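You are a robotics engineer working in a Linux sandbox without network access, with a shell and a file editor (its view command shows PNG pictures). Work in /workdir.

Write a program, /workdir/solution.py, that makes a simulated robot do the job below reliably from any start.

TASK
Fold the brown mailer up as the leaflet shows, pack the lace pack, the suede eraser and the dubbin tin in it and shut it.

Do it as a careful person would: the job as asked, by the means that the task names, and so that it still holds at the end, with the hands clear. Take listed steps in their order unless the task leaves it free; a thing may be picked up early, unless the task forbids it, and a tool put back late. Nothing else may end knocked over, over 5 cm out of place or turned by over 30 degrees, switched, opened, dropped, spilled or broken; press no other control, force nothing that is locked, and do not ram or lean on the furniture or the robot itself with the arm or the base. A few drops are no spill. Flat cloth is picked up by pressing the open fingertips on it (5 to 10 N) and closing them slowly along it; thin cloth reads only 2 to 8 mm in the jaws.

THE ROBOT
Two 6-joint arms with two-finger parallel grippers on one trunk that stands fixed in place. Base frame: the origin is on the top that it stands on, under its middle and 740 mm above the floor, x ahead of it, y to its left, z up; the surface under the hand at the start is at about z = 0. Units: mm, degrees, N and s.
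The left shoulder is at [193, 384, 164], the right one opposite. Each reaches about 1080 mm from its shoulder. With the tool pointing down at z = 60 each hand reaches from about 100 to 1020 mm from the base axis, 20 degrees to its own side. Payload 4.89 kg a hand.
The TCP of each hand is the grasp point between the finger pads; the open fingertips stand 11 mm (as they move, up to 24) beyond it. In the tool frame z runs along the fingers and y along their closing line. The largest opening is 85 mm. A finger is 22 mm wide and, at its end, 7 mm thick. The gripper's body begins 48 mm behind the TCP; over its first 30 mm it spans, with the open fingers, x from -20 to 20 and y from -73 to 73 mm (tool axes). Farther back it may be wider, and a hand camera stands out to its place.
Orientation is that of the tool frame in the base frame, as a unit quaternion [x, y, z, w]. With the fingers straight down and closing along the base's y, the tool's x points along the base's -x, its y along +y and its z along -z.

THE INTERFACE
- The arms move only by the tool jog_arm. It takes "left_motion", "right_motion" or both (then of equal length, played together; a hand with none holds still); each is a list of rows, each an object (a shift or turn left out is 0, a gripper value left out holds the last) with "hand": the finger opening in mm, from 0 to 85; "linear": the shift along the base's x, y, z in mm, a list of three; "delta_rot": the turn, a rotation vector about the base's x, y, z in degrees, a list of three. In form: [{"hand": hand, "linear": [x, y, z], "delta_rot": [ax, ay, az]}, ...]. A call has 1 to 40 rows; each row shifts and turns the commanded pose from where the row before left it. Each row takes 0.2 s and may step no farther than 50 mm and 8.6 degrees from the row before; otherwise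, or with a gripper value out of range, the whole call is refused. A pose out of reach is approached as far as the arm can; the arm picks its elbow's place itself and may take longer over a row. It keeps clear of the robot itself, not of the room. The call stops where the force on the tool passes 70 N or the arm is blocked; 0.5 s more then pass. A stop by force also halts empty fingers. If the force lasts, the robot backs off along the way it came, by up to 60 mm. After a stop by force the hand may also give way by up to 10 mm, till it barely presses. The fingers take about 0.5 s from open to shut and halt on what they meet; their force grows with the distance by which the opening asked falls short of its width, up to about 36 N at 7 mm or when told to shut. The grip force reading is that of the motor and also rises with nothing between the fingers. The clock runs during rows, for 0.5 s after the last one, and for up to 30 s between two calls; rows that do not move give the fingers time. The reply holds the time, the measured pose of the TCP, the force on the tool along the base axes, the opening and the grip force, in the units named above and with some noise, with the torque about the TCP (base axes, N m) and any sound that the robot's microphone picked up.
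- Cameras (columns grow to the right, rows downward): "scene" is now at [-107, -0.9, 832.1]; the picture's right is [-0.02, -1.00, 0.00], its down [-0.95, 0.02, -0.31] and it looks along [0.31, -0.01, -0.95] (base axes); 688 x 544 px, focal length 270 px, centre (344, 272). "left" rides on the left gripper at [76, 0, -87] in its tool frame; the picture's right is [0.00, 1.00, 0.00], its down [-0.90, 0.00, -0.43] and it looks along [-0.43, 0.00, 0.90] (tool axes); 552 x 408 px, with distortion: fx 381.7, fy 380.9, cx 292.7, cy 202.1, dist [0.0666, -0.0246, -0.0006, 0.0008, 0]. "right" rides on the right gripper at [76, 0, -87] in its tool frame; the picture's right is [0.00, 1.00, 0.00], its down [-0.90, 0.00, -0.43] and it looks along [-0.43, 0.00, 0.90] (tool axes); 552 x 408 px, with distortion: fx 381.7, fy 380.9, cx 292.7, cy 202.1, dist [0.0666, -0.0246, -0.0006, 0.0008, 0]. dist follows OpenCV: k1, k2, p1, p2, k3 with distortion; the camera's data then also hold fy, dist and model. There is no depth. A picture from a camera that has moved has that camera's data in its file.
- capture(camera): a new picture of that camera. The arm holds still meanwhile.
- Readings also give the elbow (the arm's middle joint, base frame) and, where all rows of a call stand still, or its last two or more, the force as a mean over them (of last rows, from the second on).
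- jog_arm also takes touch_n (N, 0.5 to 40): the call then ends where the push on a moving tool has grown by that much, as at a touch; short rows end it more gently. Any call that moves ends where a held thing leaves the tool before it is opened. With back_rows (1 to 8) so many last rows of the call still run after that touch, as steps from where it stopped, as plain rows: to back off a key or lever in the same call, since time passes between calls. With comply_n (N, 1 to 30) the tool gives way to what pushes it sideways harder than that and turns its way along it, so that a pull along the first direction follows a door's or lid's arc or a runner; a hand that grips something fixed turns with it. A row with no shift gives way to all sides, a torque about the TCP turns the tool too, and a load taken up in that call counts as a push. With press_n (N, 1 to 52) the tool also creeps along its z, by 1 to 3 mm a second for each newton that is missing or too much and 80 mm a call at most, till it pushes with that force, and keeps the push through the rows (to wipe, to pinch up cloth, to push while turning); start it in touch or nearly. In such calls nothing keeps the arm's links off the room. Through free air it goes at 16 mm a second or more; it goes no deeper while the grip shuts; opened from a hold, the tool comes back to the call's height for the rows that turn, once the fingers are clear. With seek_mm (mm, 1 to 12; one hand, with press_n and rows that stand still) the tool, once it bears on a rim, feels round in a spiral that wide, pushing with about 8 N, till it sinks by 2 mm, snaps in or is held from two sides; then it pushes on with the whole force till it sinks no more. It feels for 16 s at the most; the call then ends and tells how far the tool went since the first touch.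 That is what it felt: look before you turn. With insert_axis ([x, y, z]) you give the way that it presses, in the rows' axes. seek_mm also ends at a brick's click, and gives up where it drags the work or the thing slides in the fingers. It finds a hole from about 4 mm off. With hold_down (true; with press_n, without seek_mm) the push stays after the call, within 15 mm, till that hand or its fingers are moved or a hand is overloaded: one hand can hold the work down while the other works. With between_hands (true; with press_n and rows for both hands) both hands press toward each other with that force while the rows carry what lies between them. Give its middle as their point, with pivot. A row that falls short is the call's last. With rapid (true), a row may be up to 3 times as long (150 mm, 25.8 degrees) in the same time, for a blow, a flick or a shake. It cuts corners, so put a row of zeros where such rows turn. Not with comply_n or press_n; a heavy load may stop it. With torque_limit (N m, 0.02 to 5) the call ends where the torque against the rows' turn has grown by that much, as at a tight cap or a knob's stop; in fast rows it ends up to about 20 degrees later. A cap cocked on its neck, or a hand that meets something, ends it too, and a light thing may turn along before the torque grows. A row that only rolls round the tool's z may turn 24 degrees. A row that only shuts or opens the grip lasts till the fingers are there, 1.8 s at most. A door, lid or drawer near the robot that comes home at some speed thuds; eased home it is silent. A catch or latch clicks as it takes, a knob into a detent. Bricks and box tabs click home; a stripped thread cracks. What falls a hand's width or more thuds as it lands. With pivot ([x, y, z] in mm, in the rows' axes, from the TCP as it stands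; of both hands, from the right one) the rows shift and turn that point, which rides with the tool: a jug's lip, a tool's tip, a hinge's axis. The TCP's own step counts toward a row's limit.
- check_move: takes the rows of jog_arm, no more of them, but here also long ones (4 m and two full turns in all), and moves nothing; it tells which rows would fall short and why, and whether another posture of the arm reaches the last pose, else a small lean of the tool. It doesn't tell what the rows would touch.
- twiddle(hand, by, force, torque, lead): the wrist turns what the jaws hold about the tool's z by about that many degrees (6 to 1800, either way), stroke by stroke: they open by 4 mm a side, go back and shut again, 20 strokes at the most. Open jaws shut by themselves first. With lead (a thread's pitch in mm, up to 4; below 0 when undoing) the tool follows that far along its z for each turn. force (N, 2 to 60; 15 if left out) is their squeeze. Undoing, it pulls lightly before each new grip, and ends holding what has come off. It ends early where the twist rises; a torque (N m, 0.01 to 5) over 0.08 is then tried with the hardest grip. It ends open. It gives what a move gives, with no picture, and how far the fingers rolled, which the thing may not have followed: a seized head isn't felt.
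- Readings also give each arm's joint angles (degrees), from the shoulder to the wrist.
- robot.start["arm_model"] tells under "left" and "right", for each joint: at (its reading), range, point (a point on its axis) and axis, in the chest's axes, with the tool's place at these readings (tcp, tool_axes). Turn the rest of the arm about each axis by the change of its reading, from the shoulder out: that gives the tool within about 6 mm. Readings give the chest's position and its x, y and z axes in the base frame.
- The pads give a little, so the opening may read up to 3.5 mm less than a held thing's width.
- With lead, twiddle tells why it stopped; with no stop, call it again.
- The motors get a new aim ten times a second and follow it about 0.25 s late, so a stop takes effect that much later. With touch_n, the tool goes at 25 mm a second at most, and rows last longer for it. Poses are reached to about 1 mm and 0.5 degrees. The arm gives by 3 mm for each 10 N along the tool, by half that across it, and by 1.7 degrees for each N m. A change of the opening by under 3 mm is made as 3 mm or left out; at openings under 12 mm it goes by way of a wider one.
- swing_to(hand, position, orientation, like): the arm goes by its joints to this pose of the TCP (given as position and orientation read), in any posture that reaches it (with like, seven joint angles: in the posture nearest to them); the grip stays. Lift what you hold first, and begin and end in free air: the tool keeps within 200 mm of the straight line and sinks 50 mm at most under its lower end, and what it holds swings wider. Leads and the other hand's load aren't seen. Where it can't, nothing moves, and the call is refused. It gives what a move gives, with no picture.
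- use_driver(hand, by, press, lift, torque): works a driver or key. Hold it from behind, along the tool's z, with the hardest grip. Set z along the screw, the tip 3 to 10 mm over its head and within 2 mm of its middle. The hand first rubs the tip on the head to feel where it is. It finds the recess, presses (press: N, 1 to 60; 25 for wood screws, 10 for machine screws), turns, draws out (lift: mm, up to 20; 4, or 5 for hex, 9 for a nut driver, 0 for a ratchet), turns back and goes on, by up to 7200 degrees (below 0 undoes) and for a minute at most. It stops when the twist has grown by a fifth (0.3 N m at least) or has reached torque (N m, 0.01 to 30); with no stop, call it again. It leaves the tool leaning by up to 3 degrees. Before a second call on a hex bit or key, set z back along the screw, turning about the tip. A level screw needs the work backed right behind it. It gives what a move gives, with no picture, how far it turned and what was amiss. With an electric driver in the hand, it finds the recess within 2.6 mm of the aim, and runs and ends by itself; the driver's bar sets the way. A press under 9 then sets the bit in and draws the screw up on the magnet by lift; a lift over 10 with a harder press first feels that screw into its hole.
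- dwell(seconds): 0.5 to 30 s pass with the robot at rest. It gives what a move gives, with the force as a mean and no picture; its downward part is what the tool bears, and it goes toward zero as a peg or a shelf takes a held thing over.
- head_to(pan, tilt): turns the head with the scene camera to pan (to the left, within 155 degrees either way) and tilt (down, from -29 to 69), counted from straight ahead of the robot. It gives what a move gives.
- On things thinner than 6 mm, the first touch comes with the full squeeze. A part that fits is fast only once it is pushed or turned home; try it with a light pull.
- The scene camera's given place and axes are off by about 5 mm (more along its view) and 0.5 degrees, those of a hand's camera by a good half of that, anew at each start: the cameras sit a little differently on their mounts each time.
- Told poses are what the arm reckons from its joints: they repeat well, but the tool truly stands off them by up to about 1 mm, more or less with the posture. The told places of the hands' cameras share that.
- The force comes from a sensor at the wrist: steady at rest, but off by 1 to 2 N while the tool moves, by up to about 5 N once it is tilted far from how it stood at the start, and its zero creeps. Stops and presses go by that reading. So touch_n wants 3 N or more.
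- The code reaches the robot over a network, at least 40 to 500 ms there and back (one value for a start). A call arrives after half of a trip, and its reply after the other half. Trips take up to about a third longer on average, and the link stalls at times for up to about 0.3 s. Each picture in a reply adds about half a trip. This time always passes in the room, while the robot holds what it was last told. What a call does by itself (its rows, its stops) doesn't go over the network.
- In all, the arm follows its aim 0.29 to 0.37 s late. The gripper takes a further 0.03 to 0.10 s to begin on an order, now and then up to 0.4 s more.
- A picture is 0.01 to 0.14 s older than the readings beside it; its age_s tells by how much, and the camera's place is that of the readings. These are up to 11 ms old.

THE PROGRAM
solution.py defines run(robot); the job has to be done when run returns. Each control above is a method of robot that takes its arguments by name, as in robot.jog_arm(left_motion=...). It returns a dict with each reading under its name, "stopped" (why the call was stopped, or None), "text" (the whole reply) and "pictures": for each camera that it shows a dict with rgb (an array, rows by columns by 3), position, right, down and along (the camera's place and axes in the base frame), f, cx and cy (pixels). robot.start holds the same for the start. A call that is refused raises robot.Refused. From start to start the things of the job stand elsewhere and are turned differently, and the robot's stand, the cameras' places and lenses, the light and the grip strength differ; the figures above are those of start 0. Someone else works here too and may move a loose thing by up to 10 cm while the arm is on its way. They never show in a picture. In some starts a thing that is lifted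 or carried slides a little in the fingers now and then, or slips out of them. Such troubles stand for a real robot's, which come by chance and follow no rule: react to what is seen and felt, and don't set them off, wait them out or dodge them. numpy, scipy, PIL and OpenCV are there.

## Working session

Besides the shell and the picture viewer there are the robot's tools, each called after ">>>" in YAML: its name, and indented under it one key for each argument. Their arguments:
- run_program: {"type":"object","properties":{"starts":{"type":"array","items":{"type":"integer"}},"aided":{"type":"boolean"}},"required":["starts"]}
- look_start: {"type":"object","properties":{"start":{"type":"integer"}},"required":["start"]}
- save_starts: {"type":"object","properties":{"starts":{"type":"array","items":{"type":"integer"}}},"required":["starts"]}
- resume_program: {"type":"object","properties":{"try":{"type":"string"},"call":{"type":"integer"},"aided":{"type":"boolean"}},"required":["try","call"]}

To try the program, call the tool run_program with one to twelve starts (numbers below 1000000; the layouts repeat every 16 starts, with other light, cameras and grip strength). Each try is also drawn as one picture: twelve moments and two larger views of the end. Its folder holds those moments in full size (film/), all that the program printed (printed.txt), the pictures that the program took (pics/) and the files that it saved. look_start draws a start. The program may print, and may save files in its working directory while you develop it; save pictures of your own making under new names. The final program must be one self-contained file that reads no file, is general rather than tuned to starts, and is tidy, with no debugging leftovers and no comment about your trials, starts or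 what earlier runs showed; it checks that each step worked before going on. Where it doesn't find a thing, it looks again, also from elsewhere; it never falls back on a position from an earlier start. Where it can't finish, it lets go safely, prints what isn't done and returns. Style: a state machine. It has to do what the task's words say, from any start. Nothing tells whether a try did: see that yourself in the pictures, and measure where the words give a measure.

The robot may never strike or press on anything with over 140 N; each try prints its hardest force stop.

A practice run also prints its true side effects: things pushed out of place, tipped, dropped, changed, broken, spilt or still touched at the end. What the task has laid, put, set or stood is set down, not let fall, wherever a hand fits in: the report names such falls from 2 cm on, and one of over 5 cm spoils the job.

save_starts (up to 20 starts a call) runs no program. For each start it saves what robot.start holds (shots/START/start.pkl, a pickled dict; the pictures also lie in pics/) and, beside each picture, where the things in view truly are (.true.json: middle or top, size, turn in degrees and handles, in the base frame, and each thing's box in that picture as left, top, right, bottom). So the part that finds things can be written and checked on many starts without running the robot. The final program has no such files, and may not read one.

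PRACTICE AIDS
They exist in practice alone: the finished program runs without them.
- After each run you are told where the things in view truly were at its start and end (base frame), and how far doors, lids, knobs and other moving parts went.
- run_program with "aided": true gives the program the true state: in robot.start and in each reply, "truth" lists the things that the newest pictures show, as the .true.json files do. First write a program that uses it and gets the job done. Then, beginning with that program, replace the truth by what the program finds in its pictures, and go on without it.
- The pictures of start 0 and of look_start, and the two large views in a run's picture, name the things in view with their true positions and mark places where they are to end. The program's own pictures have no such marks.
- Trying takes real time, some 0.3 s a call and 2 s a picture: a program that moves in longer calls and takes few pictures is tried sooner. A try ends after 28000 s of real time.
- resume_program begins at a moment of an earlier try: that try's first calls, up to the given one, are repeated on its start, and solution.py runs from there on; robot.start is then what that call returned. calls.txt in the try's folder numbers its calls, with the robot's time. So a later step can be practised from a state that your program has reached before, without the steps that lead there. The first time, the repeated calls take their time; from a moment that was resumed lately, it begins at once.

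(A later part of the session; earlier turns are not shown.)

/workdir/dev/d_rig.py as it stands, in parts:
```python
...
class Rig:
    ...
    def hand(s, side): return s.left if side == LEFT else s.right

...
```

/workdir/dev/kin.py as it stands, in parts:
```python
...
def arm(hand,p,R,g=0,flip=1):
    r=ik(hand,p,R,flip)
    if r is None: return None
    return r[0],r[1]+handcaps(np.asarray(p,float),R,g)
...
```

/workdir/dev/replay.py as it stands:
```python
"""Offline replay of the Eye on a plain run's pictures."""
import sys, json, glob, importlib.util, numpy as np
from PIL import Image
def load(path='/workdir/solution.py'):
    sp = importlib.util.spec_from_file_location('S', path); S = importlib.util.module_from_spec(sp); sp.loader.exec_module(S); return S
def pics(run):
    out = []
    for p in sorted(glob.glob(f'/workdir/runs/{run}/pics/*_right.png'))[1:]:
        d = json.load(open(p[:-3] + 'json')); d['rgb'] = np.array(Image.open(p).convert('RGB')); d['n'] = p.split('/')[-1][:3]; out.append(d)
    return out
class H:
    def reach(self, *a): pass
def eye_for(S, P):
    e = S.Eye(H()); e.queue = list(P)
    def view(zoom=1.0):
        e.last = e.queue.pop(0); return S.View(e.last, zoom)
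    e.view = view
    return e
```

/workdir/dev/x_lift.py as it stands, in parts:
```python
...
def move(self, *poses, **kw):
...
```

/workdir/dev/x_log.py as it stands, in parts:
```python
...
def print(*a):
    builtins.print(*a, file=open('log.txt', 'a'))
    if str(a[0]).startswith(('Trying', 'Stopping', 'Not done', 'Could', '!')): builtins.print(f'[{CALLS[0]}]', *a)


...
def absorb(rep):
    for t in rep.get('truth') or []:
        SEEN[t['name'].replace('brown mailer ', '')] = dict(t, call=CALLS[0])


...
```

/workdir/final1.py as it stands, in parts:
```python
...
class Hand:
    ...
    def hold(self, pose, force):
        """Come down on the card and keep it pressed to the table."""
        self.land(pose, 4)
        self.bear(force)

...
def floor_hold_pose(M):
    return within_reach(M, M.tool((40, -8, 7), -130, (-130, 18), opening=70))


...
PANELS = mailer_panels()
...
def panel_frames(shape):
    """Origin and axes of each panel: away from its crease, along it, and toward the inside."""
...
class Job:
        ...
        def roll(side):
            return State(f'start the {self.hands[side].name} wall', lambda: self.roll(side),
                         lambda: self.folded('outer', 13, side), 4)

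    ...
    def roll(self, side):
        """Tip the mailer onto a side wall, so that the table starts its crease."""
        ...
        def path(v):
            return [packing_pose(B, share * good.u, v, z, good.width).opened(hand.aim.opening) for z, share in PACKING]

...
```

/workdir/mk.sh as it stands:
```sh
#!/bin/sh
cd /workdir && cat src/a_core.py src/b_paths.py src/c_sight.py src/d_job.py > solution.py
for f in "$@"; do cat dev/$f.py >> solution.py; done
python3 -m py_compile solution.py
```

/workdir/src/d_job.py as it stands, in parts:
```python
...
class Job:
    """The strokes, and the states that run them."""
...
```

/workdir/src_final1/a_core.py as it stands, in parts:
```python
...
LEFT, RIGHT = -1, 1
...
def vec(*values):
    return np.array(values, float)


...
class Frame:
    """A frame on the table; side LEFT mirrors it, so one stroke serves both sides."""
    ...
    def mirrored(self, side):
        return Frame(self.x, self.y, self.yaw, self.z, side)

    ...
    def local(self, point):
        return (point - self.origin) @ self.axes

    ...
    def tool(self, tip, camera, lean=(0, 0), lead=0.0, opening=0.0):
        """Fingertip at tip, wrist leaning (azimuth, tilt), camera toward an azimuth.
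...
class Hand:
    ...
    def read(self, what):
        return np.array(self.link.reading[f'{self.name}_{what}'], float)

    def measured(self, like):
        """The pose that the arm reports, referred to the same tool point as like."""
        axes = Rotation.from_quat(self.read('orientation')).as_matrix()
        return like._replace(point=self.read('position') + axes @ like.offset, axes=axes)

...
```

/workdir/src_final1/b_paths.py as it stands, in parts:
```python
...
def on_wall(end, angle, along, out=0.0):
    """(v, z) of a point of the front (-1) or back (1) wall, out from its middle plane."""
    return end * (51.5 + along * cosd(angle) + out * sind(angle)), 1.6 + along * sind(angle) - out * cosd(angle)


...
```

>>> run_program:
  starts: [225,231]
  aided: true

```text
start 225: the program ran to its end; ended at 120 s after 78 calls; force stops 0; side effects: none; picture: runs/074_start225/film.png
truly, at the start (base frame, mm): brown mailer middle [160.0, -94.0, 2.0], turned -93.0 degrees; lace pack middle [190.0, 260.0, 12.0], turned -84.0 degrees; brown mailer inside top [164.0, -95.0, 3.0], turned -93.0 degrees; suede eraser middle [135.0, 253.0, 12.0], turned -79.0 degrees; mailer leaflet middle [609.0, -25.0, 133.0], turned -91.0 degrees; brown mailer left lid wing middle [342.0, -1.0, 2.0], turned to 0.0 degrees (shut 90.0, open 0.0); brown mailer tuck flap middle [420.0, -110.0, 2.0], turned to -0.0 degrees (shut 90.0, open 0.0); brown mailer lid middle [337.0, -105.0, 2.0], turned to -0.0 degrees (shut 90.0, open 0.0); brown mailer left back ear middle [254.0, 8.0, 2.0], turned to 0.0 degrees (shut 90.0, open 0.0); orange t-shirt middle [351.0, 300.0, 30.0], its own corners (two of the hem, then the upper outer ends) [[274.0, 321.0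, 2.0], [340.0, 271.0, 4.0], [339.0, 214.0, 1.0], [296.0, 389.0, 1.0]], the middle of its top edge [450.0, 275.0, 9.0], 18% lying open; brown mailer back wall middle [249.0, -100.0, 2.0], turned to -0.0 degrees (shut 90.0, open 0.0); brown mailer right lid wing middle [329.0, -209.0, 2.0], turned to 0.0 degrees (shut 90.0, open 0.0); brown mailer left wall top middle [171.0, 72.0, 2.0], turned to 0.0 degrees (shut 90.0, open 0.0); brown mailer left outer wall middle [168.0, 31.0, 2.0], turned to -0.0 degrees (shut 90.0, open 0.0); brown mailer left inner wall middle [173.0, 112.0, 2.0], turned to 0.0 degrees (shut 90.0, open 0.0); brown mailer right back ear middle [241.0, -207.0, 2.0], turned to 0.0 degrees (shut 90.0, open 0.0)
truly, at the end (base frame, mm): brown mailer middle [161.0, -92.0, 2.0], turned -96.0 degrees; brown mailer inside top [165.0, -93.0, 3.0], turned -96.0 degrees; suede eraser middle [135.0, 253.0, 12.0], turned -79.0 degrees; brown mailer right lid wing middle [290.0, -212.0, 86.0], turned to 0.0 degrees (shut 90.0, open 0.0); brown mailer tuck flap middle [363.0, -115.0, 145.0], turned to 1.3 degrees (shut 90.0, open 0.0); orange t-shirt middle [351.0, 300.0, 30.0], its own corners (two of the hem, then the upper outer ends) [[274.0, 321.0, 2.0], [340.0, 271.0, 4.0], [339.0, 214.0, 1.0], [296.0, 389.0, 1.0]], the middle of its top edge [450.0, 275.0, 9.0], 18% lying open; brown mailer lid middle [303.0, -108.0, 87.0], turned to 0.6 degrees (shut 90.0, open 0.0); yellow t-shirt middle [317.0, -507.0, 30.0], its own corners (two of the hem, then the upper outer ends) [[283.0, -579.0, 2.0], [343.0, -523.0, 4.0], [399.0, -533.0, 1.0], [220.0, -545.0, 1.0]], the middle of its top edge [359.0, -414.0, 9.0], 18% lying open; brown mailer left lid wing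 middle [314.0, -4.0, 86.0], turned to -0.0 degrees (shut 90.0, open 0.0); brown mailer right back ear middle [226.0, -208.0, 26.0], turned to 0.0 degrees (shut 90.0, open 0.0); brown mailer left inner wall middle [184.0, 113.0, 2.0], turned to -0.0 degrees (shut 90.0, open 0.0); brown mailer right inner wall middle [137.0, -298.0, 2.0], turned to -0.0 degrees (shut 90.0, open 0.0); brown mailer left back ear middle [250.0, 6.0, 26.0], turned to -0.0 degrees (shut 90.0, open 0.0); brown mailer right wall top middle [142.0, -258.0, 2.0], turned to -0.0 degrees (shut 90.0, open 0.0); goods tray middle [123.0, 251.0, 6.0], turned -82.0 degrees; brown mailer back wall middle [239.0, -101.0, 27.0], turned to 42.8 degrees (shut 90.0, open 0.0)
truly, parts that move: brown mailer left lid wing turns from 90 (shut) to 0 (open) degrees: 0 at the start, 0 to 0 on the way, -0 at the end; brown mailer tuck flap turns from 90 (shut) to 0 (open) degrees: -0 at the start, -0 to 1.8 on the way, 1.3 at the end; brown mailer lid turns from 90 (shut) to 0 (open) degrees: -0 at the start, -0 to 10 on the way, 0.6 at the end; brown mailer left back ear turns from 90 (shut) to 0 (open) degrees: 0 at the start, 0 to 0 on the way, -0 at the end; brown mailer back wall turns from 90 (shut) to 0 (open) degrees: -0 at the start, -0 to 94.5 on the way, 42.8 at the end; brown mailer right lid wing turns from 90 (shut) to 0 (open) degrees: 0 at the start, 0 to 0 on the way, 0 at the end; brown mailer left wall top turns from 90 (shut) to 0 (open) degrees: 0 at the start, 0 to 0 on the way, 0 at the end; brown mailer left outer wall turns from 90 (shut) to 0 (open) degrees: -0 at the start, -0 to -0 on the way, 0 at the end

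start 231: the program ran to its end; ended at 123 s after 77 calls; force stops 0; side effects: none; picture: runs/074_start231/film.png
truly, at the start (base frame, mm): brown mailer middle [109.0, -130.0, 2.0], turned -95.0 degrees; lace pack middle [161.0, 284.0, 12.0], turned -90.0 degrees; suede eraser middle [105.0, 282.0, 12.0], turned -85.0 degrees; dubbin tin middle [37.0, 280.0, 13.0], turned -88.0 degrees; brown mailer left lid wing middle [292.0, -41.0, 2.0], turned to 0.0 degrees (shut 90.0, open 0.0); mailer leaflet middle [600.0, -126.0, 133.0], turned -92.0 degrees; brown mailer left back ear middle [205.0, -30.0, 2.0], turned to 0.0 degrees (shut 90.0, open 0.0); orange t-shirt middle [351.0, 300.0, 30.0], its own corners (two of the hem, then the upper outer ends) [[274.0, 321.0, 2.0], [340.0, 271.0, 4.0], [339.0, 214.0, 1.0], [296.0, 389.0, 1.0]], the middle of its top edge [450.0, 275.0, 9.0], 18% lying open; brown mailer tuck flap middle [368.0, -152.0, 2.0], turned to -0.0 degrees (shut 90.0, open 0.0); brown mailer lid middle [285.0, -145.0, 2.0], turned to -0.0 degrees (shut 90.0, open 0.0); door lever middle [664.0, 661.0, 281.0], turned to -0.0 degrees (shut 0.0, open 40.0); brown mailer left inner wall middle [127.0, 76.0, 2.0], turned to 0.0 degrees (shut 90.0, open 0.0); brown mailer left wall top middle [123.0, 36.0, 2.0], turned to 0.0 degrees (shut 90.0, open 0.0); door middle [664.0, 950.0, 259.0], turned to 0.0 degrees (shut 0.0, open 100.0); brown mailer left outer wall middle [120.0, -4.0, 2.0], turned to -0.0 degrees (shut 90.0, open 0.0)
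truly, at the end (base frame, mm): brown mailer middle [108.0, -128.0, 2.0], turned -96.0 degrees; lace pack middle [161.0, 284.0, 12.0], turned -90.0 degrees; brown mailer inside top [112.0, -129.0, 3.0], turned -96.0 degrees; suede eraser middle [105.0, 282.0, 12.0], turned -85.0 degrees; dubbin tin middle [37.0, 280.0, 13.0], turned -88.0 degrees; brown mailer tuck flap middle [341.0, -155.0, 102.0], turned to 0.7 degrees (shut 90.0, open 0.0); brown mailer right lid wing middle [255.0, -250.0, 61.0], turned to 0.0 degrees (shut 90.0, open 0.0); orange t-shirt middle [351.0, 300.0, 30.0], its own corners (two of the hem, then the upper outer ends) [[274.0, 321.0, 2.0], [340.0, 271.0, 4.0], [339.0, 214.0, 1.0], [296.0, 389.0, 1.0]], the middle of its top edge [450.0, 275.0, 9.0], 18% lying open; brown mailer lid middle [268.0, -147.0, 62.0], turned to -0.3 degrees (shut 90.0, open 0.0); yellow t-shirt middle [317.0, -507.0, 30.0], its own corners (two of the hem, then the upper outer ends) [[283.0, -579.0, 2.0], [343.0, -523.0, 4.0], [399.0, -533.0, 1.0], [220.0, -545.0, 1.0]], the middle of its top edge [359.0, -414.0, 9.0], 18% lying open; brown mailer right back ear middle [179.0, -245.0, 19.0], turned to 0.0 degrees (shut 90.0, open 0.0); brown mailer left lid wing middle [279.0, -43.0, 61.0], turned to 0.0 degrees (shut 90.0, open 0.0); brown mailer back wall middle [192.0, -138.0, 20.0], turned to 29.0 degrees (shut 90.0, open 0.0); folded blue t-shirt middle [571.0, -503.0, 31.0], turned -89.0 degrees; mailer leaflet middle [600.0, -126.0, 133.0], turned -92.0 degrees; goods tray middle [93.0, 282.0, 6.0], turned -88.0 degrees
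truly, parts that move: brown mailer left lid wing turns from 90 (shut) to 0 (open) degrees: 0 at the start, 0 to 0 on the way, 0 at the end; brown mailer left back ear turns from 90 (shut) to 0 (open) degrees: 0 at the start, 0 to 0 on the way, -0 at the end; brown mailer tuck flap turns from 90 (shut) to 0 (open) degrees: -0 at the start, -0 to 0.7 on the way, 0.7 at the end; brown mailer lid turns from 90 (shut) to 0 (open) degrees: -0 at the start, -0.3 to 9.8 on the way, -0.3 at the end; door lever turns from 0 (shut) to 40 (open) degrees: -0 at the start, -0 to -0 on the way, -0 at the end; brown mailer left inner wall turns from 90 (shut) to 0 (open) degrees: 0 at the start, 0 to 0 on the way, 0 at the end; brown mailer left wall top turns from 90 (shut) to 0 (open) degrees: 0 at the start, -0.2 to 0 on the way, -0.2 at the end; door turns from 0 (shut) to 100 (open) degrees: 0 at the start, 0 to 0 on the way, 0 at the end
```

```bash
cd /workdir && ./mk.sh && cat runs/074_start225/log.txt | cut -c1-190; echo; cat runs/074_start231/log.txt | cut -c1-190
```

```text
[15] 29s find the mailer: (161,-94,-93) e[ 0.6 -0.5 -0.4] ag0.91
    mount [0.82, 0.36, -1.17, -0.03, 0.04, -0.03] /workdir/runs/074_start225
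  row 4 back 4 lid 2 flap 0 wing 0 box (array([-1.5,  0.3,  2. ]), np.float64(-0.6)) tip [-68.9 248.3  20.9] FL [-5.2  0.8 -1. ] FR [11.   0.6 50.3]
  row 8 back 10 lid 6 flap 0 wing 0 box (array([-1.5,  0.3,  2. ]), np.float64(-0.6)) tip [-67.6 244.5  47.6] FL [-5.7  0.2 -2.3] FR [10.4  0.8 49.4]
  row 12 back 16 lid 9 flap 0 wing 0 box (array([-1.5,  0.3,  2. ]), np.float64(-1.6)) tip [-66.6 237.   73.5] FL [-5.2 -0.4  0. ] FR [10.4  0.6 49.3]
  row 16 back 23 lid 10 flap 0 wing 0 box (array([-1.5,  0.3,  2. ]), np.float64(-1.6)) tip [-66.2 225.9  98.1] FL [-4.6  0.8 -2.9] FR [10.5  0.6 49.3]
  row 20 back 31 lid 10 flap 1 wing 0 box (array([-1.6,  1.3,  2. ]), np.float64(-1.6)) tip [-66.1 211.6 121. ] FL [-5.1 -0.1 -2.7] FR [10.1  0.4 49. ]
  row 24 back 39 lid 10 flap 1 wing 0 box (array([-1.6,  1.3,  2. ]), np.float64(-1.6)) tip [-66.  194.2 141.6] FL [-6.   1.  -2.2] FR [ 9.9  0.2 49.1]
  row 28 back 46 lid 10 flap 1 wing 0 box (array([-1.6,  1.3,  2. ]), np.float64(-1.6)) tip [-65.9 174.  159.6] FL [-6.7  1.4 -1.9] FR [ 9.9 -0.  48.7]
  row 32 back 54 lid 10 flap 1 wing 0 box (array([-1.6,  1.3,  2. ]), np.float64(-1.6)) tip [-65.8 151.6 174.7] FL [-6.3  1.5 -2.4] FR [ 9.6  0.2 48.7]
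  row 36 back 62 lid 10 flap 1 wing 0 box (array([-1.6,  1.3,  2. ]), np.float64(-2.6)) tip [-65.7 127.3 186.4] FL [-7.9  2.  -2.2] FR [ 9.8  0.5 48.4]
  row 40 back 71 lid 9 flap 1 wing 0 box (array([-0.6,  2.3,  2. ]), np.float64(-2.6)) tip [-65.6 101.6 194.7] FL [-9.7  2.  -1.9] FR [10.  -0.  48.5]
  row 44 back 79 lid 9 flap 1 wing 0 box (array([-0.6,  2.3,  2. ]), np.float64(-2.6)) tip [-65.5  75.  199.3] FL [-11.3   2.6  -0.9] FR [10.2  0.1 48.7]
  row 48 back 86 lid 9 flap 1 wing 0 box (array([-0.6,  2.3,  2. ]), np.float64(-2.6)) tip [-65.4  48.  200.2] FL [-13.8   2.3   1.5] FR [10.9  0.2 48.9]
  row 52 back 94 lid 9 flap 1 wing 0 box (array([-0.6,  2.3,  2. ]), np.float64(-2.6)) tip [-65.3  21.2 197.3] FL [-15.5   1.5   2.2] FR [11.1  0.4 49.8]
  row 56 back 94 lid 8 flap 2 wing 0 box (array([-0.6,  2.3,  2. ]), np.float64(-2.6)) tip [-65.3  23.  197.6] FL [-15.4   0.7   1.9] FR [11.   0.9 49. ]
  row 60 back 87 lid 7 flap 2 wing 0 box (array([-0.6,  2.3,  2. ]), np.float64(-2.6)) tip [-65.4  49.9 200.2] FL [-12.7   1.    1. ] FR [10.5  1.  48.2]
  row 64 back 81 lid 5 flap 2 wing 0 box (array([-0.6,  2.3,  2. ]), np.float64(-2.6)) tip [-65.5  76.8 199.1] FL [-8.7  1.  -0.8] FR [10.   0.4 47.6]
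  row 68 back 74 lid 4 flap 2 wing 0 box (array([-0.6,  2.3,  2. ]), np.float64(-2.6)) tip [-65.6 103.4 194.3] FL [-3.2  0.  -1.6] FR [ 9.9  0.2 47.9]
  row 72 back 66 lid 4 flap 2 wing 0 box (array([-0.6,  2.3,  2. ]), np.float64(-2.6)) tip [-65.7 129.  185.7] FL [-1.5  0.9  1.5] FR [ 9.7  0.6 47.4]
  row 76 back 43 lid 1 flap 1 wing 0 box (array([-0.6,  2.3,  2. ]), np.float64(-2.6)) tip [-65.8 153.2 173.7] FL [-0.6  0.2  0.7] FR [10.6  0.5 49.5]
  row 80 back 43 lid 1 flap 1 wing 0 box (array([-0.6,  2.3,  2. ]), np.float64(-2.6)) tip [-65.9 175.5 158.5] FL [ 0.3 -0.1  0.6] FR [10.2  0.3 49.4]
  row 84 back 43 lid 1 flap 1 wing 0 box (array([-0.6,  2.3,  2. ]), np.float64(-2.6)) tip [-65.9 180.7 154.2] FL [-0.1  0.1  0.8] FR [10.1  0.1 49.2]
  [53] stop: stopped in row 3 (right hand): the held thing left the tool; the comma
[56] 116s lift the lid off the table: (161,-92,-96) e[-0.1 -0.1 -0.4] ag0.93 BW=43/43

[16] 30s find the mailer: (109,-129,-95) e[ 0.1  0.7 -0.1] ag0.84
    mount [-2.33, 2.31, -0.55, 0.08, -0.21, 0.04] /workdir/runs/074_start231
  row 4 back 4 lid 2 flap 0 wing 0 box (array([-0.3, -0.1,  2. ]), np.float64(0.1)) tip [-69.3 247.2  20.8] FL [-6.3  0.3 -1.2] FR [ 7.4  2.9 49.2]
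  row 8 back 10 lid 6 flap 0 wing 0 box (array([ 0.7, -0. ,  2. ]), np.float64(-0.9)) tip [-68.  243.4  47.6] FL [-7.1  0.3 -1.6] FR [ 8.1  3.  49.2]
  row 12 back 16 lid 9 flap 0 wing 0 box (array([ 0.7, -0. ,  2. ]), np.float64(-0.9)) tip [-67.  235.9  73.5] FL [-5.9 -1.2 -1.9] FR [ 8.1  2.6 48.7]
  row 16 back 23 lid 10 flap 0 wing 0 box (array([0.6, 1. , 2. ]), np.float64(-0.9)) tip [-66.6 224.8  98.1] FL [-4.  -0.1 -2. ] FR [ 8.3  2.7 48.9]
  row 20 back 31 lid 10 flap 0 wing 0 box (array([0.6, 1. , 2. ]), np.float64(-0.9)) tip [-66.5 210.5 121. ] FL [-3.6 -0.8 -2.4] FR [ 8.1  2.6 49. ]
  row 24 back 39 lid 10 flap 0 wing 0 box (array([0.6, 1. , 2. ]), np.float64(-0.9)) tip [-66.4 193.  141.6] FL [-4.7 -0.9 -2.8] FR [ 7.8  2.3 48.7]
  row 28 back 47 lid 10 flap 0 wing 0 box (array([0.6, 1. , 2. ]), np.float64(-0.9)) tip [-66.3 172.9 159.6] FL [-6.  -0.5 -3. ] FR [ 8.   2.4 48.9]
  row 32 back 55 lid 10 flap 0 wing 0 box (array([0.6, 1. , 2. ]), np.float64(-0.9)) tip [-66.2 150.5 174.6] FL [-7.   0.2 -1.4] FR [ 7.7  2.2 48.7]
  row 36 back 63 lid 9 flap 0 wing 0 box (array([0.6, 1. , 2. ]), np.float64(-0.9)) tip [-66.1 126.2 186.4] FL [-9.3  0.3 -1.5] FR [ 7.8  2.2 48.6]
  row 40 back 71 lid 9 flap 0 wing 0 box (array([0.6, 1. , 2. ]), np.float64(-1.9)) tip [-66.  100.5 194.6] FL [-8.5  0.4 -3.1] FR [ 7.9  2.3 48.8]
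  row 44 back 79 lid 8 flap 0 wing 0 box (array([0.6, 1. , 2. ]), np.float64(-1.9)) tip [-65.9  73.9 199.3] FL [-10.    1.   -1.2] FR [ 8.   2.3 48.7]
  row 48 back 29 lid 0 flap None wing None box (array([0.6, 1. , 2. ]), np.float64(-0.9)) tip [-65.8  46.9 200.1] FL [ 0.1 -0.4 -0.5] FR [ 6.8  1.1 48.7]
  row 52 back 29 lid 0 flap None wing None box (array([0.6, 1. , 2. ]), np.float64(-0.9)) tip [-65.7  20.1 197.2] FL [ 0.2 -0.3  0. ] FR [ 6.8  1.1 48.8]
  row 56 back 29 lid 0 flap None wing None box (array([0.6, 1. , 2. ]), np.float64(-0.9)) tip [-65.7  34.7 199.3] FL [ 0.7 -1.2 -0.1] FR [ 6.5  0.9 48.6]
  row 60 back 29 lid 0 flap None wing None box (array([0.6, 1. , 2. ]), np.float64(-0.9)) tip [-65.8  61.7 200.1] FL [ 0.3 -1.  -0.1] FR [ 6.4  0.8 48.4]
  row 64 back 29 lid None flap None wing 0 box (array([0.6, 1. , 2. ]), np.float64(-0.9)) tip [-65.9  88.5 197.2] FL [ 0.3 -0.9  0. ] FR [ 6.1  0.7 48.5]
  row 68 back 29 lid None flap None wing 0 box (array([0.6, 1. , 2. ]), np.float64(-0.9)) tip [-66.  114.7 190.6] FL [ 0.3 -0.8 -0.2] FR [ 6.1  0.4 48.5]
  row 72 back 29 lid 0 flap 1 wing 0 box (array([0.6, 1. , 2. ]), np.float64(-0.9)) tip [-66.1 139.7 180.4] FL [ 0.3 -1.1 -0.6] FR [ 5.9  0.5 48.4]
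  row 76 back 29 lid 0 flap 1 wing 0 box (array([-0.4,  0.9,  2. ]), np.float64(-0.9)) tip [-66.3 163.  166.8] FL [ 0.2 -0.8  0.1] FR [ 5.8  0.6 48.4]
  row 80 back 29 lid 0 flap 1 wing 0 box (array([-0.4,  0.9,  2. ]), np.float64(-0.9)) tip [-66.4 184.2 150.1] FL [-0.1 -0.9  0. ] FR [ 5.6  0.2 48.4]
  [52] stop: stopped in row 2 (right hand): the held thing left the tool; the comma
[56] 119s lift the lid off the table: (109,-127,-97) e[ 0.7  0.6 -0.6] ag0.80 BW=29/29
```

```bash
cd /workdir; cat > dev/x_lift2.py <<'EOF'


def run(robot):
    robot.start = robot.dwell(seconds=0.5)
    job = Job(robot); JOB[:] = [job]; B = Frame(161.0, -94.5, -93.3); M = B.mirrored(LEFT); hand = job.left
    like = M.tool((85, 248, 0), 0, lead=-11); start = M.local(hand.measured(like).point); angle = 0

    def arc(a):
        way = vec(*on_wall(1, a, 193.5, 1.3)) - on_wall(1, angle, 193.5, 1.3)
        tip = start + vec(np.interp(a - angle, [0, 8, 25, 100], [0, -2.5, -4.5, -5.5]), *way)
        return M.tool(tip, 0, (0, np.interp(a, [15, 60], [0, 14])), lead=-11)
    A = [*np.arange(0, 105, 2), *np.arange(102, 49, -2)]
    hand.aim = arc(0)

    def say(a):
        absorb(robot.capture(camera='scene'))
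        g = lambda n: round(SEEN[n]['now']) if n in SEEN and SEEN[n]['call'] == CALLS[0] else None
        t = SEEN.get('brown mailer')
        print('  a', a, 'back', g('back wall'), 'lid', g('lid'), 'flap', g('tuck flap'), 'box', t and t['call'] == CALLS[0] and (B.local(vec(*t['centre'])), float(round(t['yaw'] - B.yaw, 1))),
              'FL', job.left.read('wrist_force') @ B.axes, 'FR', job.right.read('wrist_force') @ B.axes)
    print('start', start); say(0)
    for i in range(0, len(A), 5):
        hand.move(*map(arc, A[i:i + 5])); say(A[i:i + 5][-1])
EOF
./mk.sh x_log x_lift2
```

```text
(no output)
```

>>> resume_program:
  try: "073_start225"
  call: 31
  aided: true

```text
start 225: the program ran to its end; ended at 102 s after 34 calls; force stops 0; side effects: kit box flap is still touched; kit box is still touched; picture: runs/075_start225/film.png
truly, at the start (base frame, mm): brown mailer middle [160.0, -94.0, 2.0], turned -93.0 degrees; lace pack middle [190.0, 260.0, 12.0], turned -84.0 degrees; brown mailer inside top [164.0, -95.0, 3.0], turned -93.0 degrees; suede eraser middle [135.0, 253.0, 12.0], turned -79.0 degrees; mailer leaflet middle [609.0, -25.0, 133.0], turned -91.0 degrees; brown mailer left lid wing middle [342.0, -1.0, 2.0], turned to 0.0 degrees (shut 90.0, open 0.0); brown mailer tuck flap middle [420.0, -110.0, 2.0], turned to -0.0 degrees (shut 90.0, open 0.0); brown mailer lid middle [337.0, -105.0, 2.0], turned to -0.0 degrees (shut 90.0, open 0.0); brown mailer left back ear middle [254.0, 8.0, 2.0], turned to 0.0 degrees (shut 90.0, open 0.0); orange t-shirt middle [351.0, 300.0, 30.0], its own corners (two of the hem, then the upper outer ends) [[274.0, 321.0, 2.0], [340.0, 271.0, 4.0], [339.0, 214.0, 1.0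], [296.0, 389.0, 1.0]], the middle of its top edge [450.0, 275.0, 9.0], 18% lying open; brown mailer back wall middle [249.0, -100.0, 2.0], turned to -0.0 degrees (shut 90.0, open 0.0); brown mailer right lid wing middle [329.0, -209.0, 2.0], turned to 0.0 degrees (shut 90.0, open 0.0); brown mailer left wall top middle [171.0, 72.0, 2.0], turned to 0.0 degrees (shut 90.0, open 0.0); brown mailer left outer wall middle [168.0, 31.0, 2.0], turned to -0.0 degrees (shut 90.0, open 0.0); brown mailer left inner wall middle [173.0, 112.0, 2.0], turned to 0.0 degrees (shut 90.0, open 0.0); brown mailer right back ear middle [241.0, -207.0, 2.0], turned to 0.0 degrees (shut 90.0, open 0.0)
truly, at the end (base frame, mm): brown mailer middle [165.0, -97.0, 2.0], turned -99.0 degrees; brown mailer inside top [169.0, -97.0, 3.0], turned -99.0 degrees; dubbin tin middle [67.0, 243.0, 13.0], turned -82.0 degrees; brown mailer front wall middle [78.0, -82.0, 2.0], turned to 0.1 degrees (shut 90.0, open 0.0); brown mailer right outer wall middle [145.0, -221.0, 2.0], turned to 0.6 degrees (shut 90.0, open 0.0); brown mailer back wall middle [228.0, -107.0, 37.0], turned to 71.1 degrees (shut 90.0, open 0.0); brown mailer right front ear middle [61.0, -188.0, 2.0], turned to 0.8 degrees (shut 90.0, open 0.0); brown mailer right back ear middle [210.0, -213.0, 36.0], turned to 0.0 degrees (shut 90.0, open 0.0); brown mailer right wall top middle [138.0, -261.0, 2.0], turned to -0.0 degrees (shut 90.0, open 0.0); brown mailer right lid wing middle [203.0, -209.0, 117.0], turned to 0.0 degrees (shut 90.0, open 0.0); brown mailer right inner wall middle [131.0, -300.0, 3.0], turned to -0.0 degrees (shut 90.0, open 0.0); mailer leaflet middle [609.0, -25.0, 133.0], turned -91.0 degrees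; orange t-shirt middle [351.0, 300.0, 30.0], its own corners (two of the hem, then the upper outer ends) [[274.0, 321.0, 2.0], [340.0, 271.0, 4.0], [339.0, 214.0, 1.0], [296.0, 389.0, 1.0]], the middle of its top edge [450.0, 275.0, 9.0], 18% lying open; goods tray middle [123.0, 251.0, 6.0], turned -82.0 degrees; yellow t-shirt middle [317.0, -507.0, 30.0], its own corners (two of the hem, then the upper outer ends) [[283.0, -579.0, 2.0], [343.0, -523.0, 4.0], [399.0, -533.0, 1.0], [220.0, -545.0, 1.0]], the middle of its top edge [359.0, -414.0, 9.0], 18% lying open
truly, parts that move: brown mailer left lid wing turns from 90 (shut) to 0 (open) degrees: 0 at the start, 0 to 0 on the way, -0 at the end; brown mailer tuck flap turns from 90 (shut) to 0 (open) degrees: -0 at the start, -5.9 to 9.1 on the way, 8.9 at the end; brown mailer lid turns from 90 (shut) to 0 (open) degrees: -0 at the start, -0 to 42.6 on the way, 42.6 at the end; brown mailer left back ear turns from 90 (shut) to 0 (open) degrees: 0 at the start, 0 to 0 on the way, -0 at the end; brown mailer back wall turns from 90 (shut) to 0 (open) degrees: -0 at the start, -0 to 95.1 on the way, 71.1 at the end; brown mailer right lid wing turns from 90 (shut) to 0 (open) degrees: 0 at the start, 0 to 0 on the way, 0 at the end; brown mailer left wall top turns from 90 (shut) to 0 (open) degrees: 0 at the start, 0 to 0 on the way, 0 at the end; brown mailer left outer wall turns from 90 (shut) to 0 (open) degrees: -0 at the start, -0 to -0 on the way, 0 at the end
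```

```bash
cd /workdir && ./mk.sh && cat runs/075_start225/log.txt | cut -c1-190
```

```text
start [ 69.9 249.8   0.4]
  a 0 back 0 lid 0 flap 0 box (array([-1.5, -0.1,  2. ]), -0.7) FL [-6.4  2.1  0.1] FR [11.3  1.4 48.9]
  a 8 back 5 lid 4 flap 0 box (array([-1.5, -0.1,  2. ]), -1.7) FL [-8.3  2.8 -1.1] FR [11.7  1.1 48.8]
  a 18 back 13 lid 9 flap 0 box (array([-1.5, -0.1,  2. ]), -1.7) FL [-7.   2.1 -1.2] FR [11.3  3.1 45.7]
  a 28 back 21 lid 10 flap 0 box (array([-1.5, -0.1,  2. ]), -1.7) FL [-5.3  1.9 -1.1] FR [11.8  3.2 48.9]
  a 38 back 31 lid 11 flap 0 box (array([-1.6,  0.9,  2. ]), -1.7) FL [-8.5  2.  -1.5] FR [11.5  2.8 49. ]
  a 48 back 41 lid 11 flap 0 box (array([-1.6,  0.9,  2. ]), -2.7) FL [-7.1  2.1 -1.4] FR [11.   2.6 48.6]
  a 58 back 51 lid 11 flap 0 box (array([-0.6,  1. ,  2. ]), -2.7) FL [-9.1  3.2 -0.6] FR [10.9  2.6 47.9]
  a 68 back 62 lid 10 flap 0 box (array([-0.6,  1. ,  2. ]), -2.7) FL [-10.5   2.6   0.2] FR [10.5  2.9 47.2]
  a 78 back 72 lid 10 flap 0 box (array([-0.6,  2. ,  2. ]), -3.7) FL [-12.7   2.9   0.9] FR [ 9.8  3.9 48.6]
  a 88 back 83 lid 9 flap 0 box (array([0.4, 2. , 2. ]), -3.7) FL [-14.3   3.1   1.1] FR [10.2  4.4 48.3]
  a 98 back 95 lid 6 flap -6 box (array([0.4, 2. , 2. ]), -3.7) FL [-17.9   5.9   0.7] FR [ 8.3  5.6 47.8]
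  a 100 back None lid 8 flap 6 box (array([0.4, 2. , 2. ]), -3.7) FL [-21.4  -1.5   1.6] FR [ 8.   7.3 49.6]
  a 90 back 72 lid 41 flap 9 box (array([2.3, 4.1, 2. ]), -5.7) FL [ 0.7 -0.4 -0.1] FR [ 2.2  3.9 24.4]
  a 80 back 71 lid 42 flap 9 box (array([2.3, 4.1, 2. ]), -5.7) FL [-0.7 -0.6  0.2] FR [ 0.6  1.8 22.9]
  a 70 back 71 lid 42 flap 9 box (array([2.3, 4.1, 2. ]), -5.7) FL [-0.2 -0.  -0.4] FR [ 0.8  1.9 22.7]
  a 60 back 71 lid 42 flap 9 box (array([2.3, 4.1, 2. ]), -5.7) FL [ 0.2 -0.3 -0.1] FR [ 0.5  1.6 22.3]
  a 50 back 71 lid 43 flap 9 box (array([2.3, 4.1, 2. ]), -5.7) FL [0.1 0.6 0.1] FR [-0.1  1.8 22.1]
```

View /workdir/runs/075_start225/film.png

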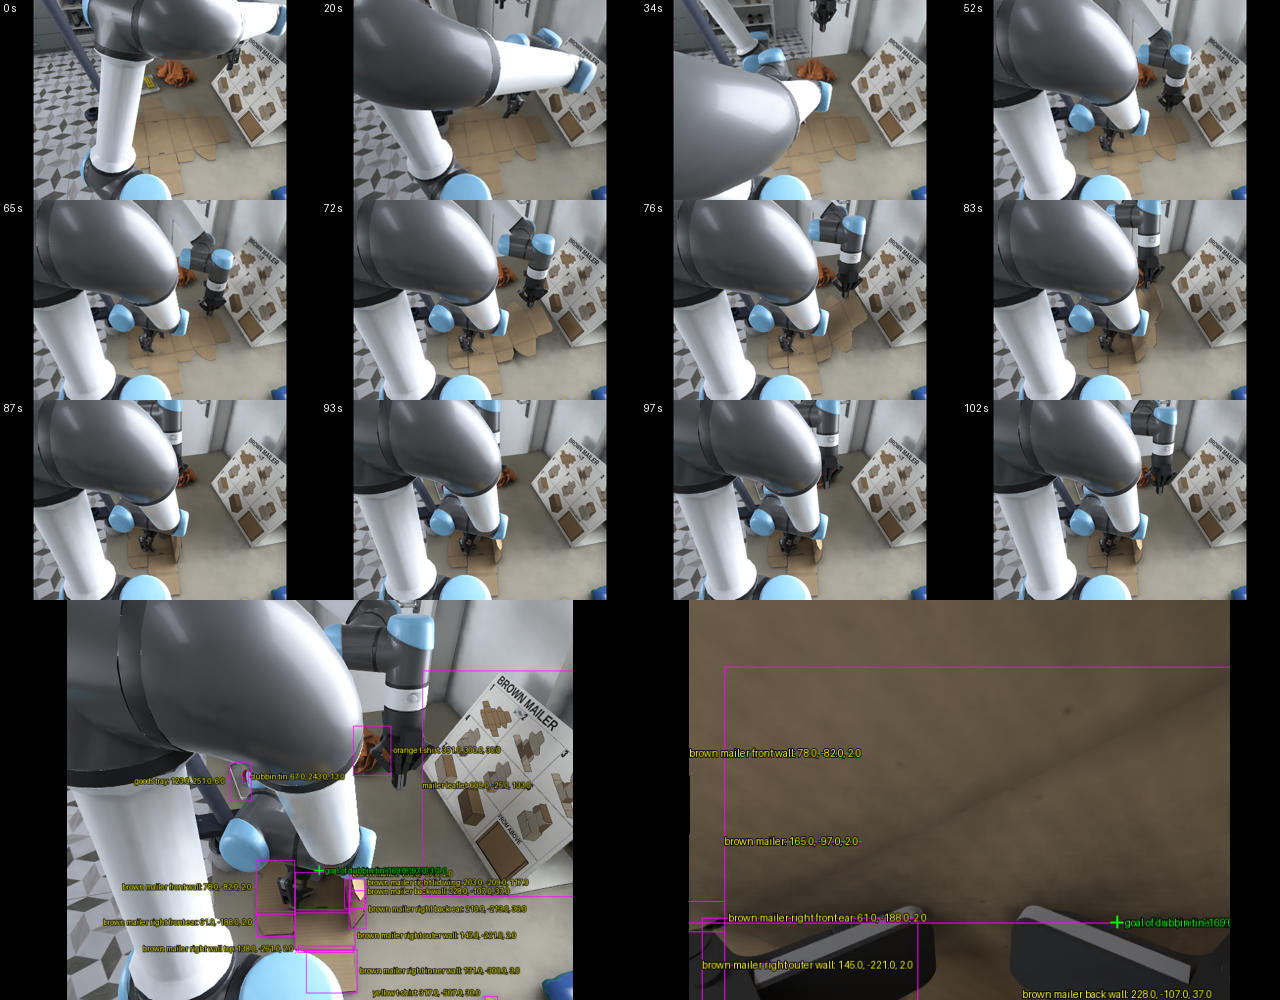

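```bash
cd /workdir && cat dev/kin.py | head -70; sed -n 1,60p dev/lay.py
```

```text
import numpy as np
Z=np.array([0,0,1.]); MIR=np.array([1,-1,1.])
def ik(hand,p,R,flip=1):
    """returns (q deg[6], capsules list) or None"""
    p=np.asarray(p,float); t=R[:,2].copy(); x=R[:,0].copy()
    if hand=='left': p=p*MIR; t=t*MIR; x=x*MIR
    B=np.array([60,-420,163.5]); W3=p-242*t; r=W3-B; rho=np.hypot(r[0],r[1])
    if rho<135: return None
    q1=np.arctan2(r[1],r[0])-np.arcsin(134/rho)
    d=np.array([np.cos(q1),np.sin(q1),0]); n=np.array([-d[1],d[0],0])
    e5=np.cross(t,n); s=np.linalg.norm(e5); e5=flip*e5/s
    q6=flip*np.arctan2(s,t@n)
    W2=W3-100*e5; a=(W2-B)@d; h=W2[2]-B[2]; L=np.hypot(a,h)
    c=(L*L-425**2-392**2)/(2*425*392)
    if abs(c)>1: return None
    q4=np.arccos(c); q2=np.arctan2(a,h)-np.arctan2(392*np.sin(q4),425+392*np.cos(q4))
    e2=np.sin(q2)*d+np.cos(q2)*Z; e3=np.sin(q2+q4)*d+np.cos(q2+q4)*Z
    q5=q2+q4+np.pi/2-np.arctan2(e5@d,e5@Z)
    q5=(np.degrees(q5)+76.5)%360-76.5
    q7=np.arctan2(np.cross(-e5,x)@t,-e5@x)
    S=B+138*n; E=S+425*e2-131*n; W1=E+392*e3
    caps=[('sh',B-100*Z,B+20*Z,60),('ua0',S-100*n,S+20*n,60),('ua',S,S+400*e2,50),('el',E+20*n,E+140*n,55),('fa',E+10*e3,E+390*e3,38),
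          ('w1',W1-20*n,W1+120*n,40),('w2',W2-20*e5,W2+100*e5,40),('w3',W3-20*t,W3+60*t,40),('body',W3+60*t,W3+125*t,39),('base',B*[1,1,0],B*[1,1,0]+20*Z,75)]
    if hand=='left': caps=[(k,a*MIR,b*MIR,r) for k,a,b,r in caps]
    return np.array([np.degrees(q1),np.degrees(q2),np.degrees(q4),q5,np.degrees(q6),np.degrees(q7)]),caps
def tipz(g): return np.interp(g,[0,20,40,60,85],[23.8,23.9,22.5,18.9,10.8])
def handcaps(p,R,g=0):
    w=g/2; tz=tipz(g); ky=np.interp(g,[0,40,85],[56,64,65]); kz=np.interp(g,[0,40,85],[-60,-70,-85])
    L=[('cam',(86,-6,-98),(86,6,-98),19),('lamp',(-45,-5,-92),(-45,5,-108),13),('palm',(0,-20,-75),(0,20,-75),22)]
    for s in (1,-1):
        L+=[('fin',(0,s*(w+4),tz-9),(0,s*(w+6),tz-40),11),('link',(0,s*(w+18),tz-46),(0,s*ky,kz),15)]
    return [(k,p+R@np.array(a,float),p+R@np.array(b,float),r) for k,a,b,r in L]
def segdist(a0,a1,b0,b1):
    d1=a1-a0; d2=b1-b0; r=a0-b0
    a=(d1*d1).sum(-1); e=(d2*d2).sum(-1); f=(d2*r).sum(-1); c=(d1*r).sum(-1); b=(d1*d2).sum(-1)
    den=a*e-b*b; s=np.clip((b*f-c*e)/np.maximum(den,1e-9),0,1)
    t=np.clip((b*s+f)/e,0,1); s=np.clip((b*t-c)/a,0,1)
    return np.linalg.norm(a0+d1*s[...,None]-b0-d2*t[...,None],axis=-1)
def pairs(A,B):
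    a0=np.array([c[1] for c in A],float)[:,None]; a1=np.array([c[2] for c in A],float)[:,None]; ar=np.array([c[3] for c in A])[:,None]
    b0=np.array([c[1] for c in B],float)[None]; b1=np.array([c[2] for c in B],float)[None]; br=np.array([c[3] for c in B])[None]
    D=segdist(a0,a1,b0,b1)-ar-br; i,j=np.unravel_index(D.argmin(),D.shape)
    return round(float(D[i,j]),0),A[i][0]+'-'+B[j][0]
POST=[('post',np.array([0,0,0.]),np.array([0,0,60.]),45),('brk',np.array([-60,0,120.]),np.array([35,0,120.]),24),('pole',np.array([0,0,120.]),np.array([-130,0,650.]),22),('pole2',np.array([-130,0,650.]),np.array([-130,0,850.]),50)]
def arm(hand,p,R,g=0,flip=1):
    r=ik(hand,p,R,flip)
    if r is None: return None
    return r[0],r[1]+handcaps(np.asarray(p,float),R,g)
def selfclear(caps):
    near=[c for c in caps if c[0] in('sh','ua0','ua','base')]
    far=[c for c in caps if c[0] not in('sh','ua0','ua','base','el','fa')]
    a=pairs(far,near)
    b=pairs([c for c in far if c[0] not in ('w1','w2')],[c for c in caps if c[0]=='fa'])
    c=pairs([c for c in caps if c[0]=='fa'],[c for c in caps if c[0] in('sh','base','ua0')])
    return min(a,b,c)
import json,glob,pickle,numpy as np
def lay(k):
    T={}
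    for f in sorted(glob.glob(f'/workdir/shots/{k}/pics/*.true.json')):
        d=json.load(open(f))
        d=d if isinstance(d,list) else d.get('things',d)
        for t in d: T.setdefault(t['name'],t)
    return T
if __name__=='__main__':
  for k in range(16):
    T=lay(k)
    s=pickle.load(open(f'/workdir/shots/{k}/start.pkl','rb'))
    g=lambda n:(T[n].get('centre'),T[n].get('yaw')) if n in T else None
    print(k,'M',g('brown mailer'),'L',g('mailer leaflet'),'tray',g('goods tray'),'lace',g('lace pack'))
  print({n:(t.get('centre'),t.get('size')) for n,t in lay(0).items() if 'mailer ' not in n})
```

```bash
cd /workdir && cat > tmp/k3.py <<'EOF'
import sys; sys.path.append('/workdir/dev')
from replay import *
from kin import *
S=load('/workdir/final1.py')
def chain_pts(M,back,lid=8):
    sh=dict.fromkeys(S.PANELS,0.0); sh.update(x=M.x,y=M.y,yaw=M.yaw); sh[S.BACK]=back; sh[S.LID]=lid
    F=S.panel_frames(sh); P=[]
    for k in (S.FLAP,S.LID,('wing',1),('wing',-1),S.BACK):
        o,a=F[k]; out=S.PANELS[k][3][:len(S.PANELS[k][3])//2].copy(); out[:,2]=0
        import cv2
        h=out[cv2.convexHull(np.float32(out[:,:2]),returnPoints=False)[:,0]]; c=h.mean(0)
        for s in (1,0.75,0.5,0.25):
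            hh=c+s*(h-c); P+=[(k[0],o+a@(p+t*(q-p))) for p,q in zip(hh,np.roll(hh,-1,0)) for t in np.linspace(0,1,12)]
    return [p[0] for p in P],np.array([p[1] for p in P])
def clear(hold,M,back,lid=8):
    q,caps=arm('right',hold.tcp,hold.axes,70)
    names,P=chain_pts(M,back,lid); best=(1e9,)
    for k,a,b,r in caps:
        d=b-a; t=np.clip((P-a)@d/(d@d),0,1); D=np.linalg.norm(P-a-t[:,None]*d,axis=1)-r; i=D.argmin()
        best=min(best,(round(float(D[i])),k+'-'+names[i]))
    return best
if __name__=='__main__':
    B=S.Frame(161,-94.5,-93.3); hold=S.floor_hold_pose(B); T=S.Frame(163,-95,-97)
    for b in (70,80,85,90,95,100): print(b,clear(hold,T,b),clear(hold,S.Frame(161,-92,-96),b))
    L=[(152,-126,-92),(160,-94,-93),(153,-85,-69),(162,-84,-58),(137,-126,-79),(149,-125,-92),(167,-70,-126),(109,-130,-95),(174,-50,-82),(150,-106,-107),(101,-147,-99),(130,-126,-83),(171,-10,-123),(144,-104,-70),(147,-124,-129),(164,-74,-105),(210,-115,-85),(205,-108,-90),(218,-108,-90),(210,-122,-80)]
    for x,y,yaw in L:
        B=S.Frame(x,y,yaw); hold=S.floor_hold_pose(B); top=np.interp(yaw,[-122,-105,-94],[72,86,104])
        print((x,y,yaw),'top',round(top),'at top',clear(hold,S.Frame(x+1,y,yaw-3.5),top-8),[clear(hold,S.Frame(x+1,y,yaw-3.5),a-8)[0] for a in (70,80,85,90,95,100,104)])
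EOF
python3 tmp/k3.py
```

```text
70 (30, 'fin-back') (28, 'fin-back')
80 (29, 'fin-back') (27, 'fin-back')
85 (28, 'fin-back') (26, 'fin-back')
90 (24, 'link-back') (22, 'link-back')
95 (18, 'lamp-lid') (15, 'link-lid')
100 (5, 'lamp-lid') (4, 'lamp-lid')
(152, -126, -92) top 104 at top (14, 'lamp-lid') [29, 29, 29, 28, 25, 21, 14]
(160, -94, -93) top 104 at top (14, 'lamp-lid') [29, 29, 29, 28, 25, 21, 14]
(153, -85, -69) top 104 at top (14, 'lamp-lid') [29, 29, 28, 28, 25, 21, 14]
(162, -84, -58) top 104 at top (14, 'lamp-lid') [29, 29, 28, 28, 25, 21, 14]
(137, -126, -79) top 104 at top (14, 'lamp-lid') [29, 29, 29, 28, 25, 21, 14]
(149, -125, -92) top 104 at top (14, 'lamp-lid') [29, 29, 29, 28, 25, 21, 14]
(167, -70, -126) top 72 at top (24, 'w1-flap') [28, -1, -5, -6, -5, -2, 2]
(109, -130, -95) top 102 at top (17, 'w1-flap') [29, 29, 29, 25, 21, 18, 14]
(174, -50, -82) top 104 at top (14, 'lamp-lid') [29, 29, 29, 28, 25, 21, 14]
(150, -106, -107) top 84 at top (18, 'w1-flap') [29, 28, 17, 12, 10, 10, 10]
(101, -147, -99) top 96 at top (14, 'w1-flap') [29, 29, 22, 17, 14, 12, 12]
(130, -126, -83) top 104 at top (14, 'lamp-lid') [29, 29, 29, 28, 25, 21, 14]
(171, -10, -123) top 72 at top (24, 'w1-flap') [28, -1, -5, -6, -5, -2, 2]
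(144, -104, -70) top 104 at top (14, 'lamp-lid') [29, 29, 28, 28, 25, 21, 14]
(147, -124, -129) top 72 at top (23, 'w1-flap') [28, -1, -6, -6, -5, -2, 2]
(164, -74, -105) top 86 at top (19, 'w1-flap') [29, 29, 20, 15, 12, 11, 12]
(210, -115, -85) top 104 at top (14, 'lamp-lid') [29, 29, 29, 28, 25, 21, 14]
(205, -108, -90) top 104 at top (14, 'lamp-lid') [29, 29, 29, 28, 25, 21, 14]
(218, -108, -90) top 104 at top (14, 'lamp-lid') [29, 29, 29, 28, 25, 21, 14]
(210, -122, -80) top 104 at top (14, 'lamp-lid') [29, 29, 29, 28, 25, 21, 14]
```

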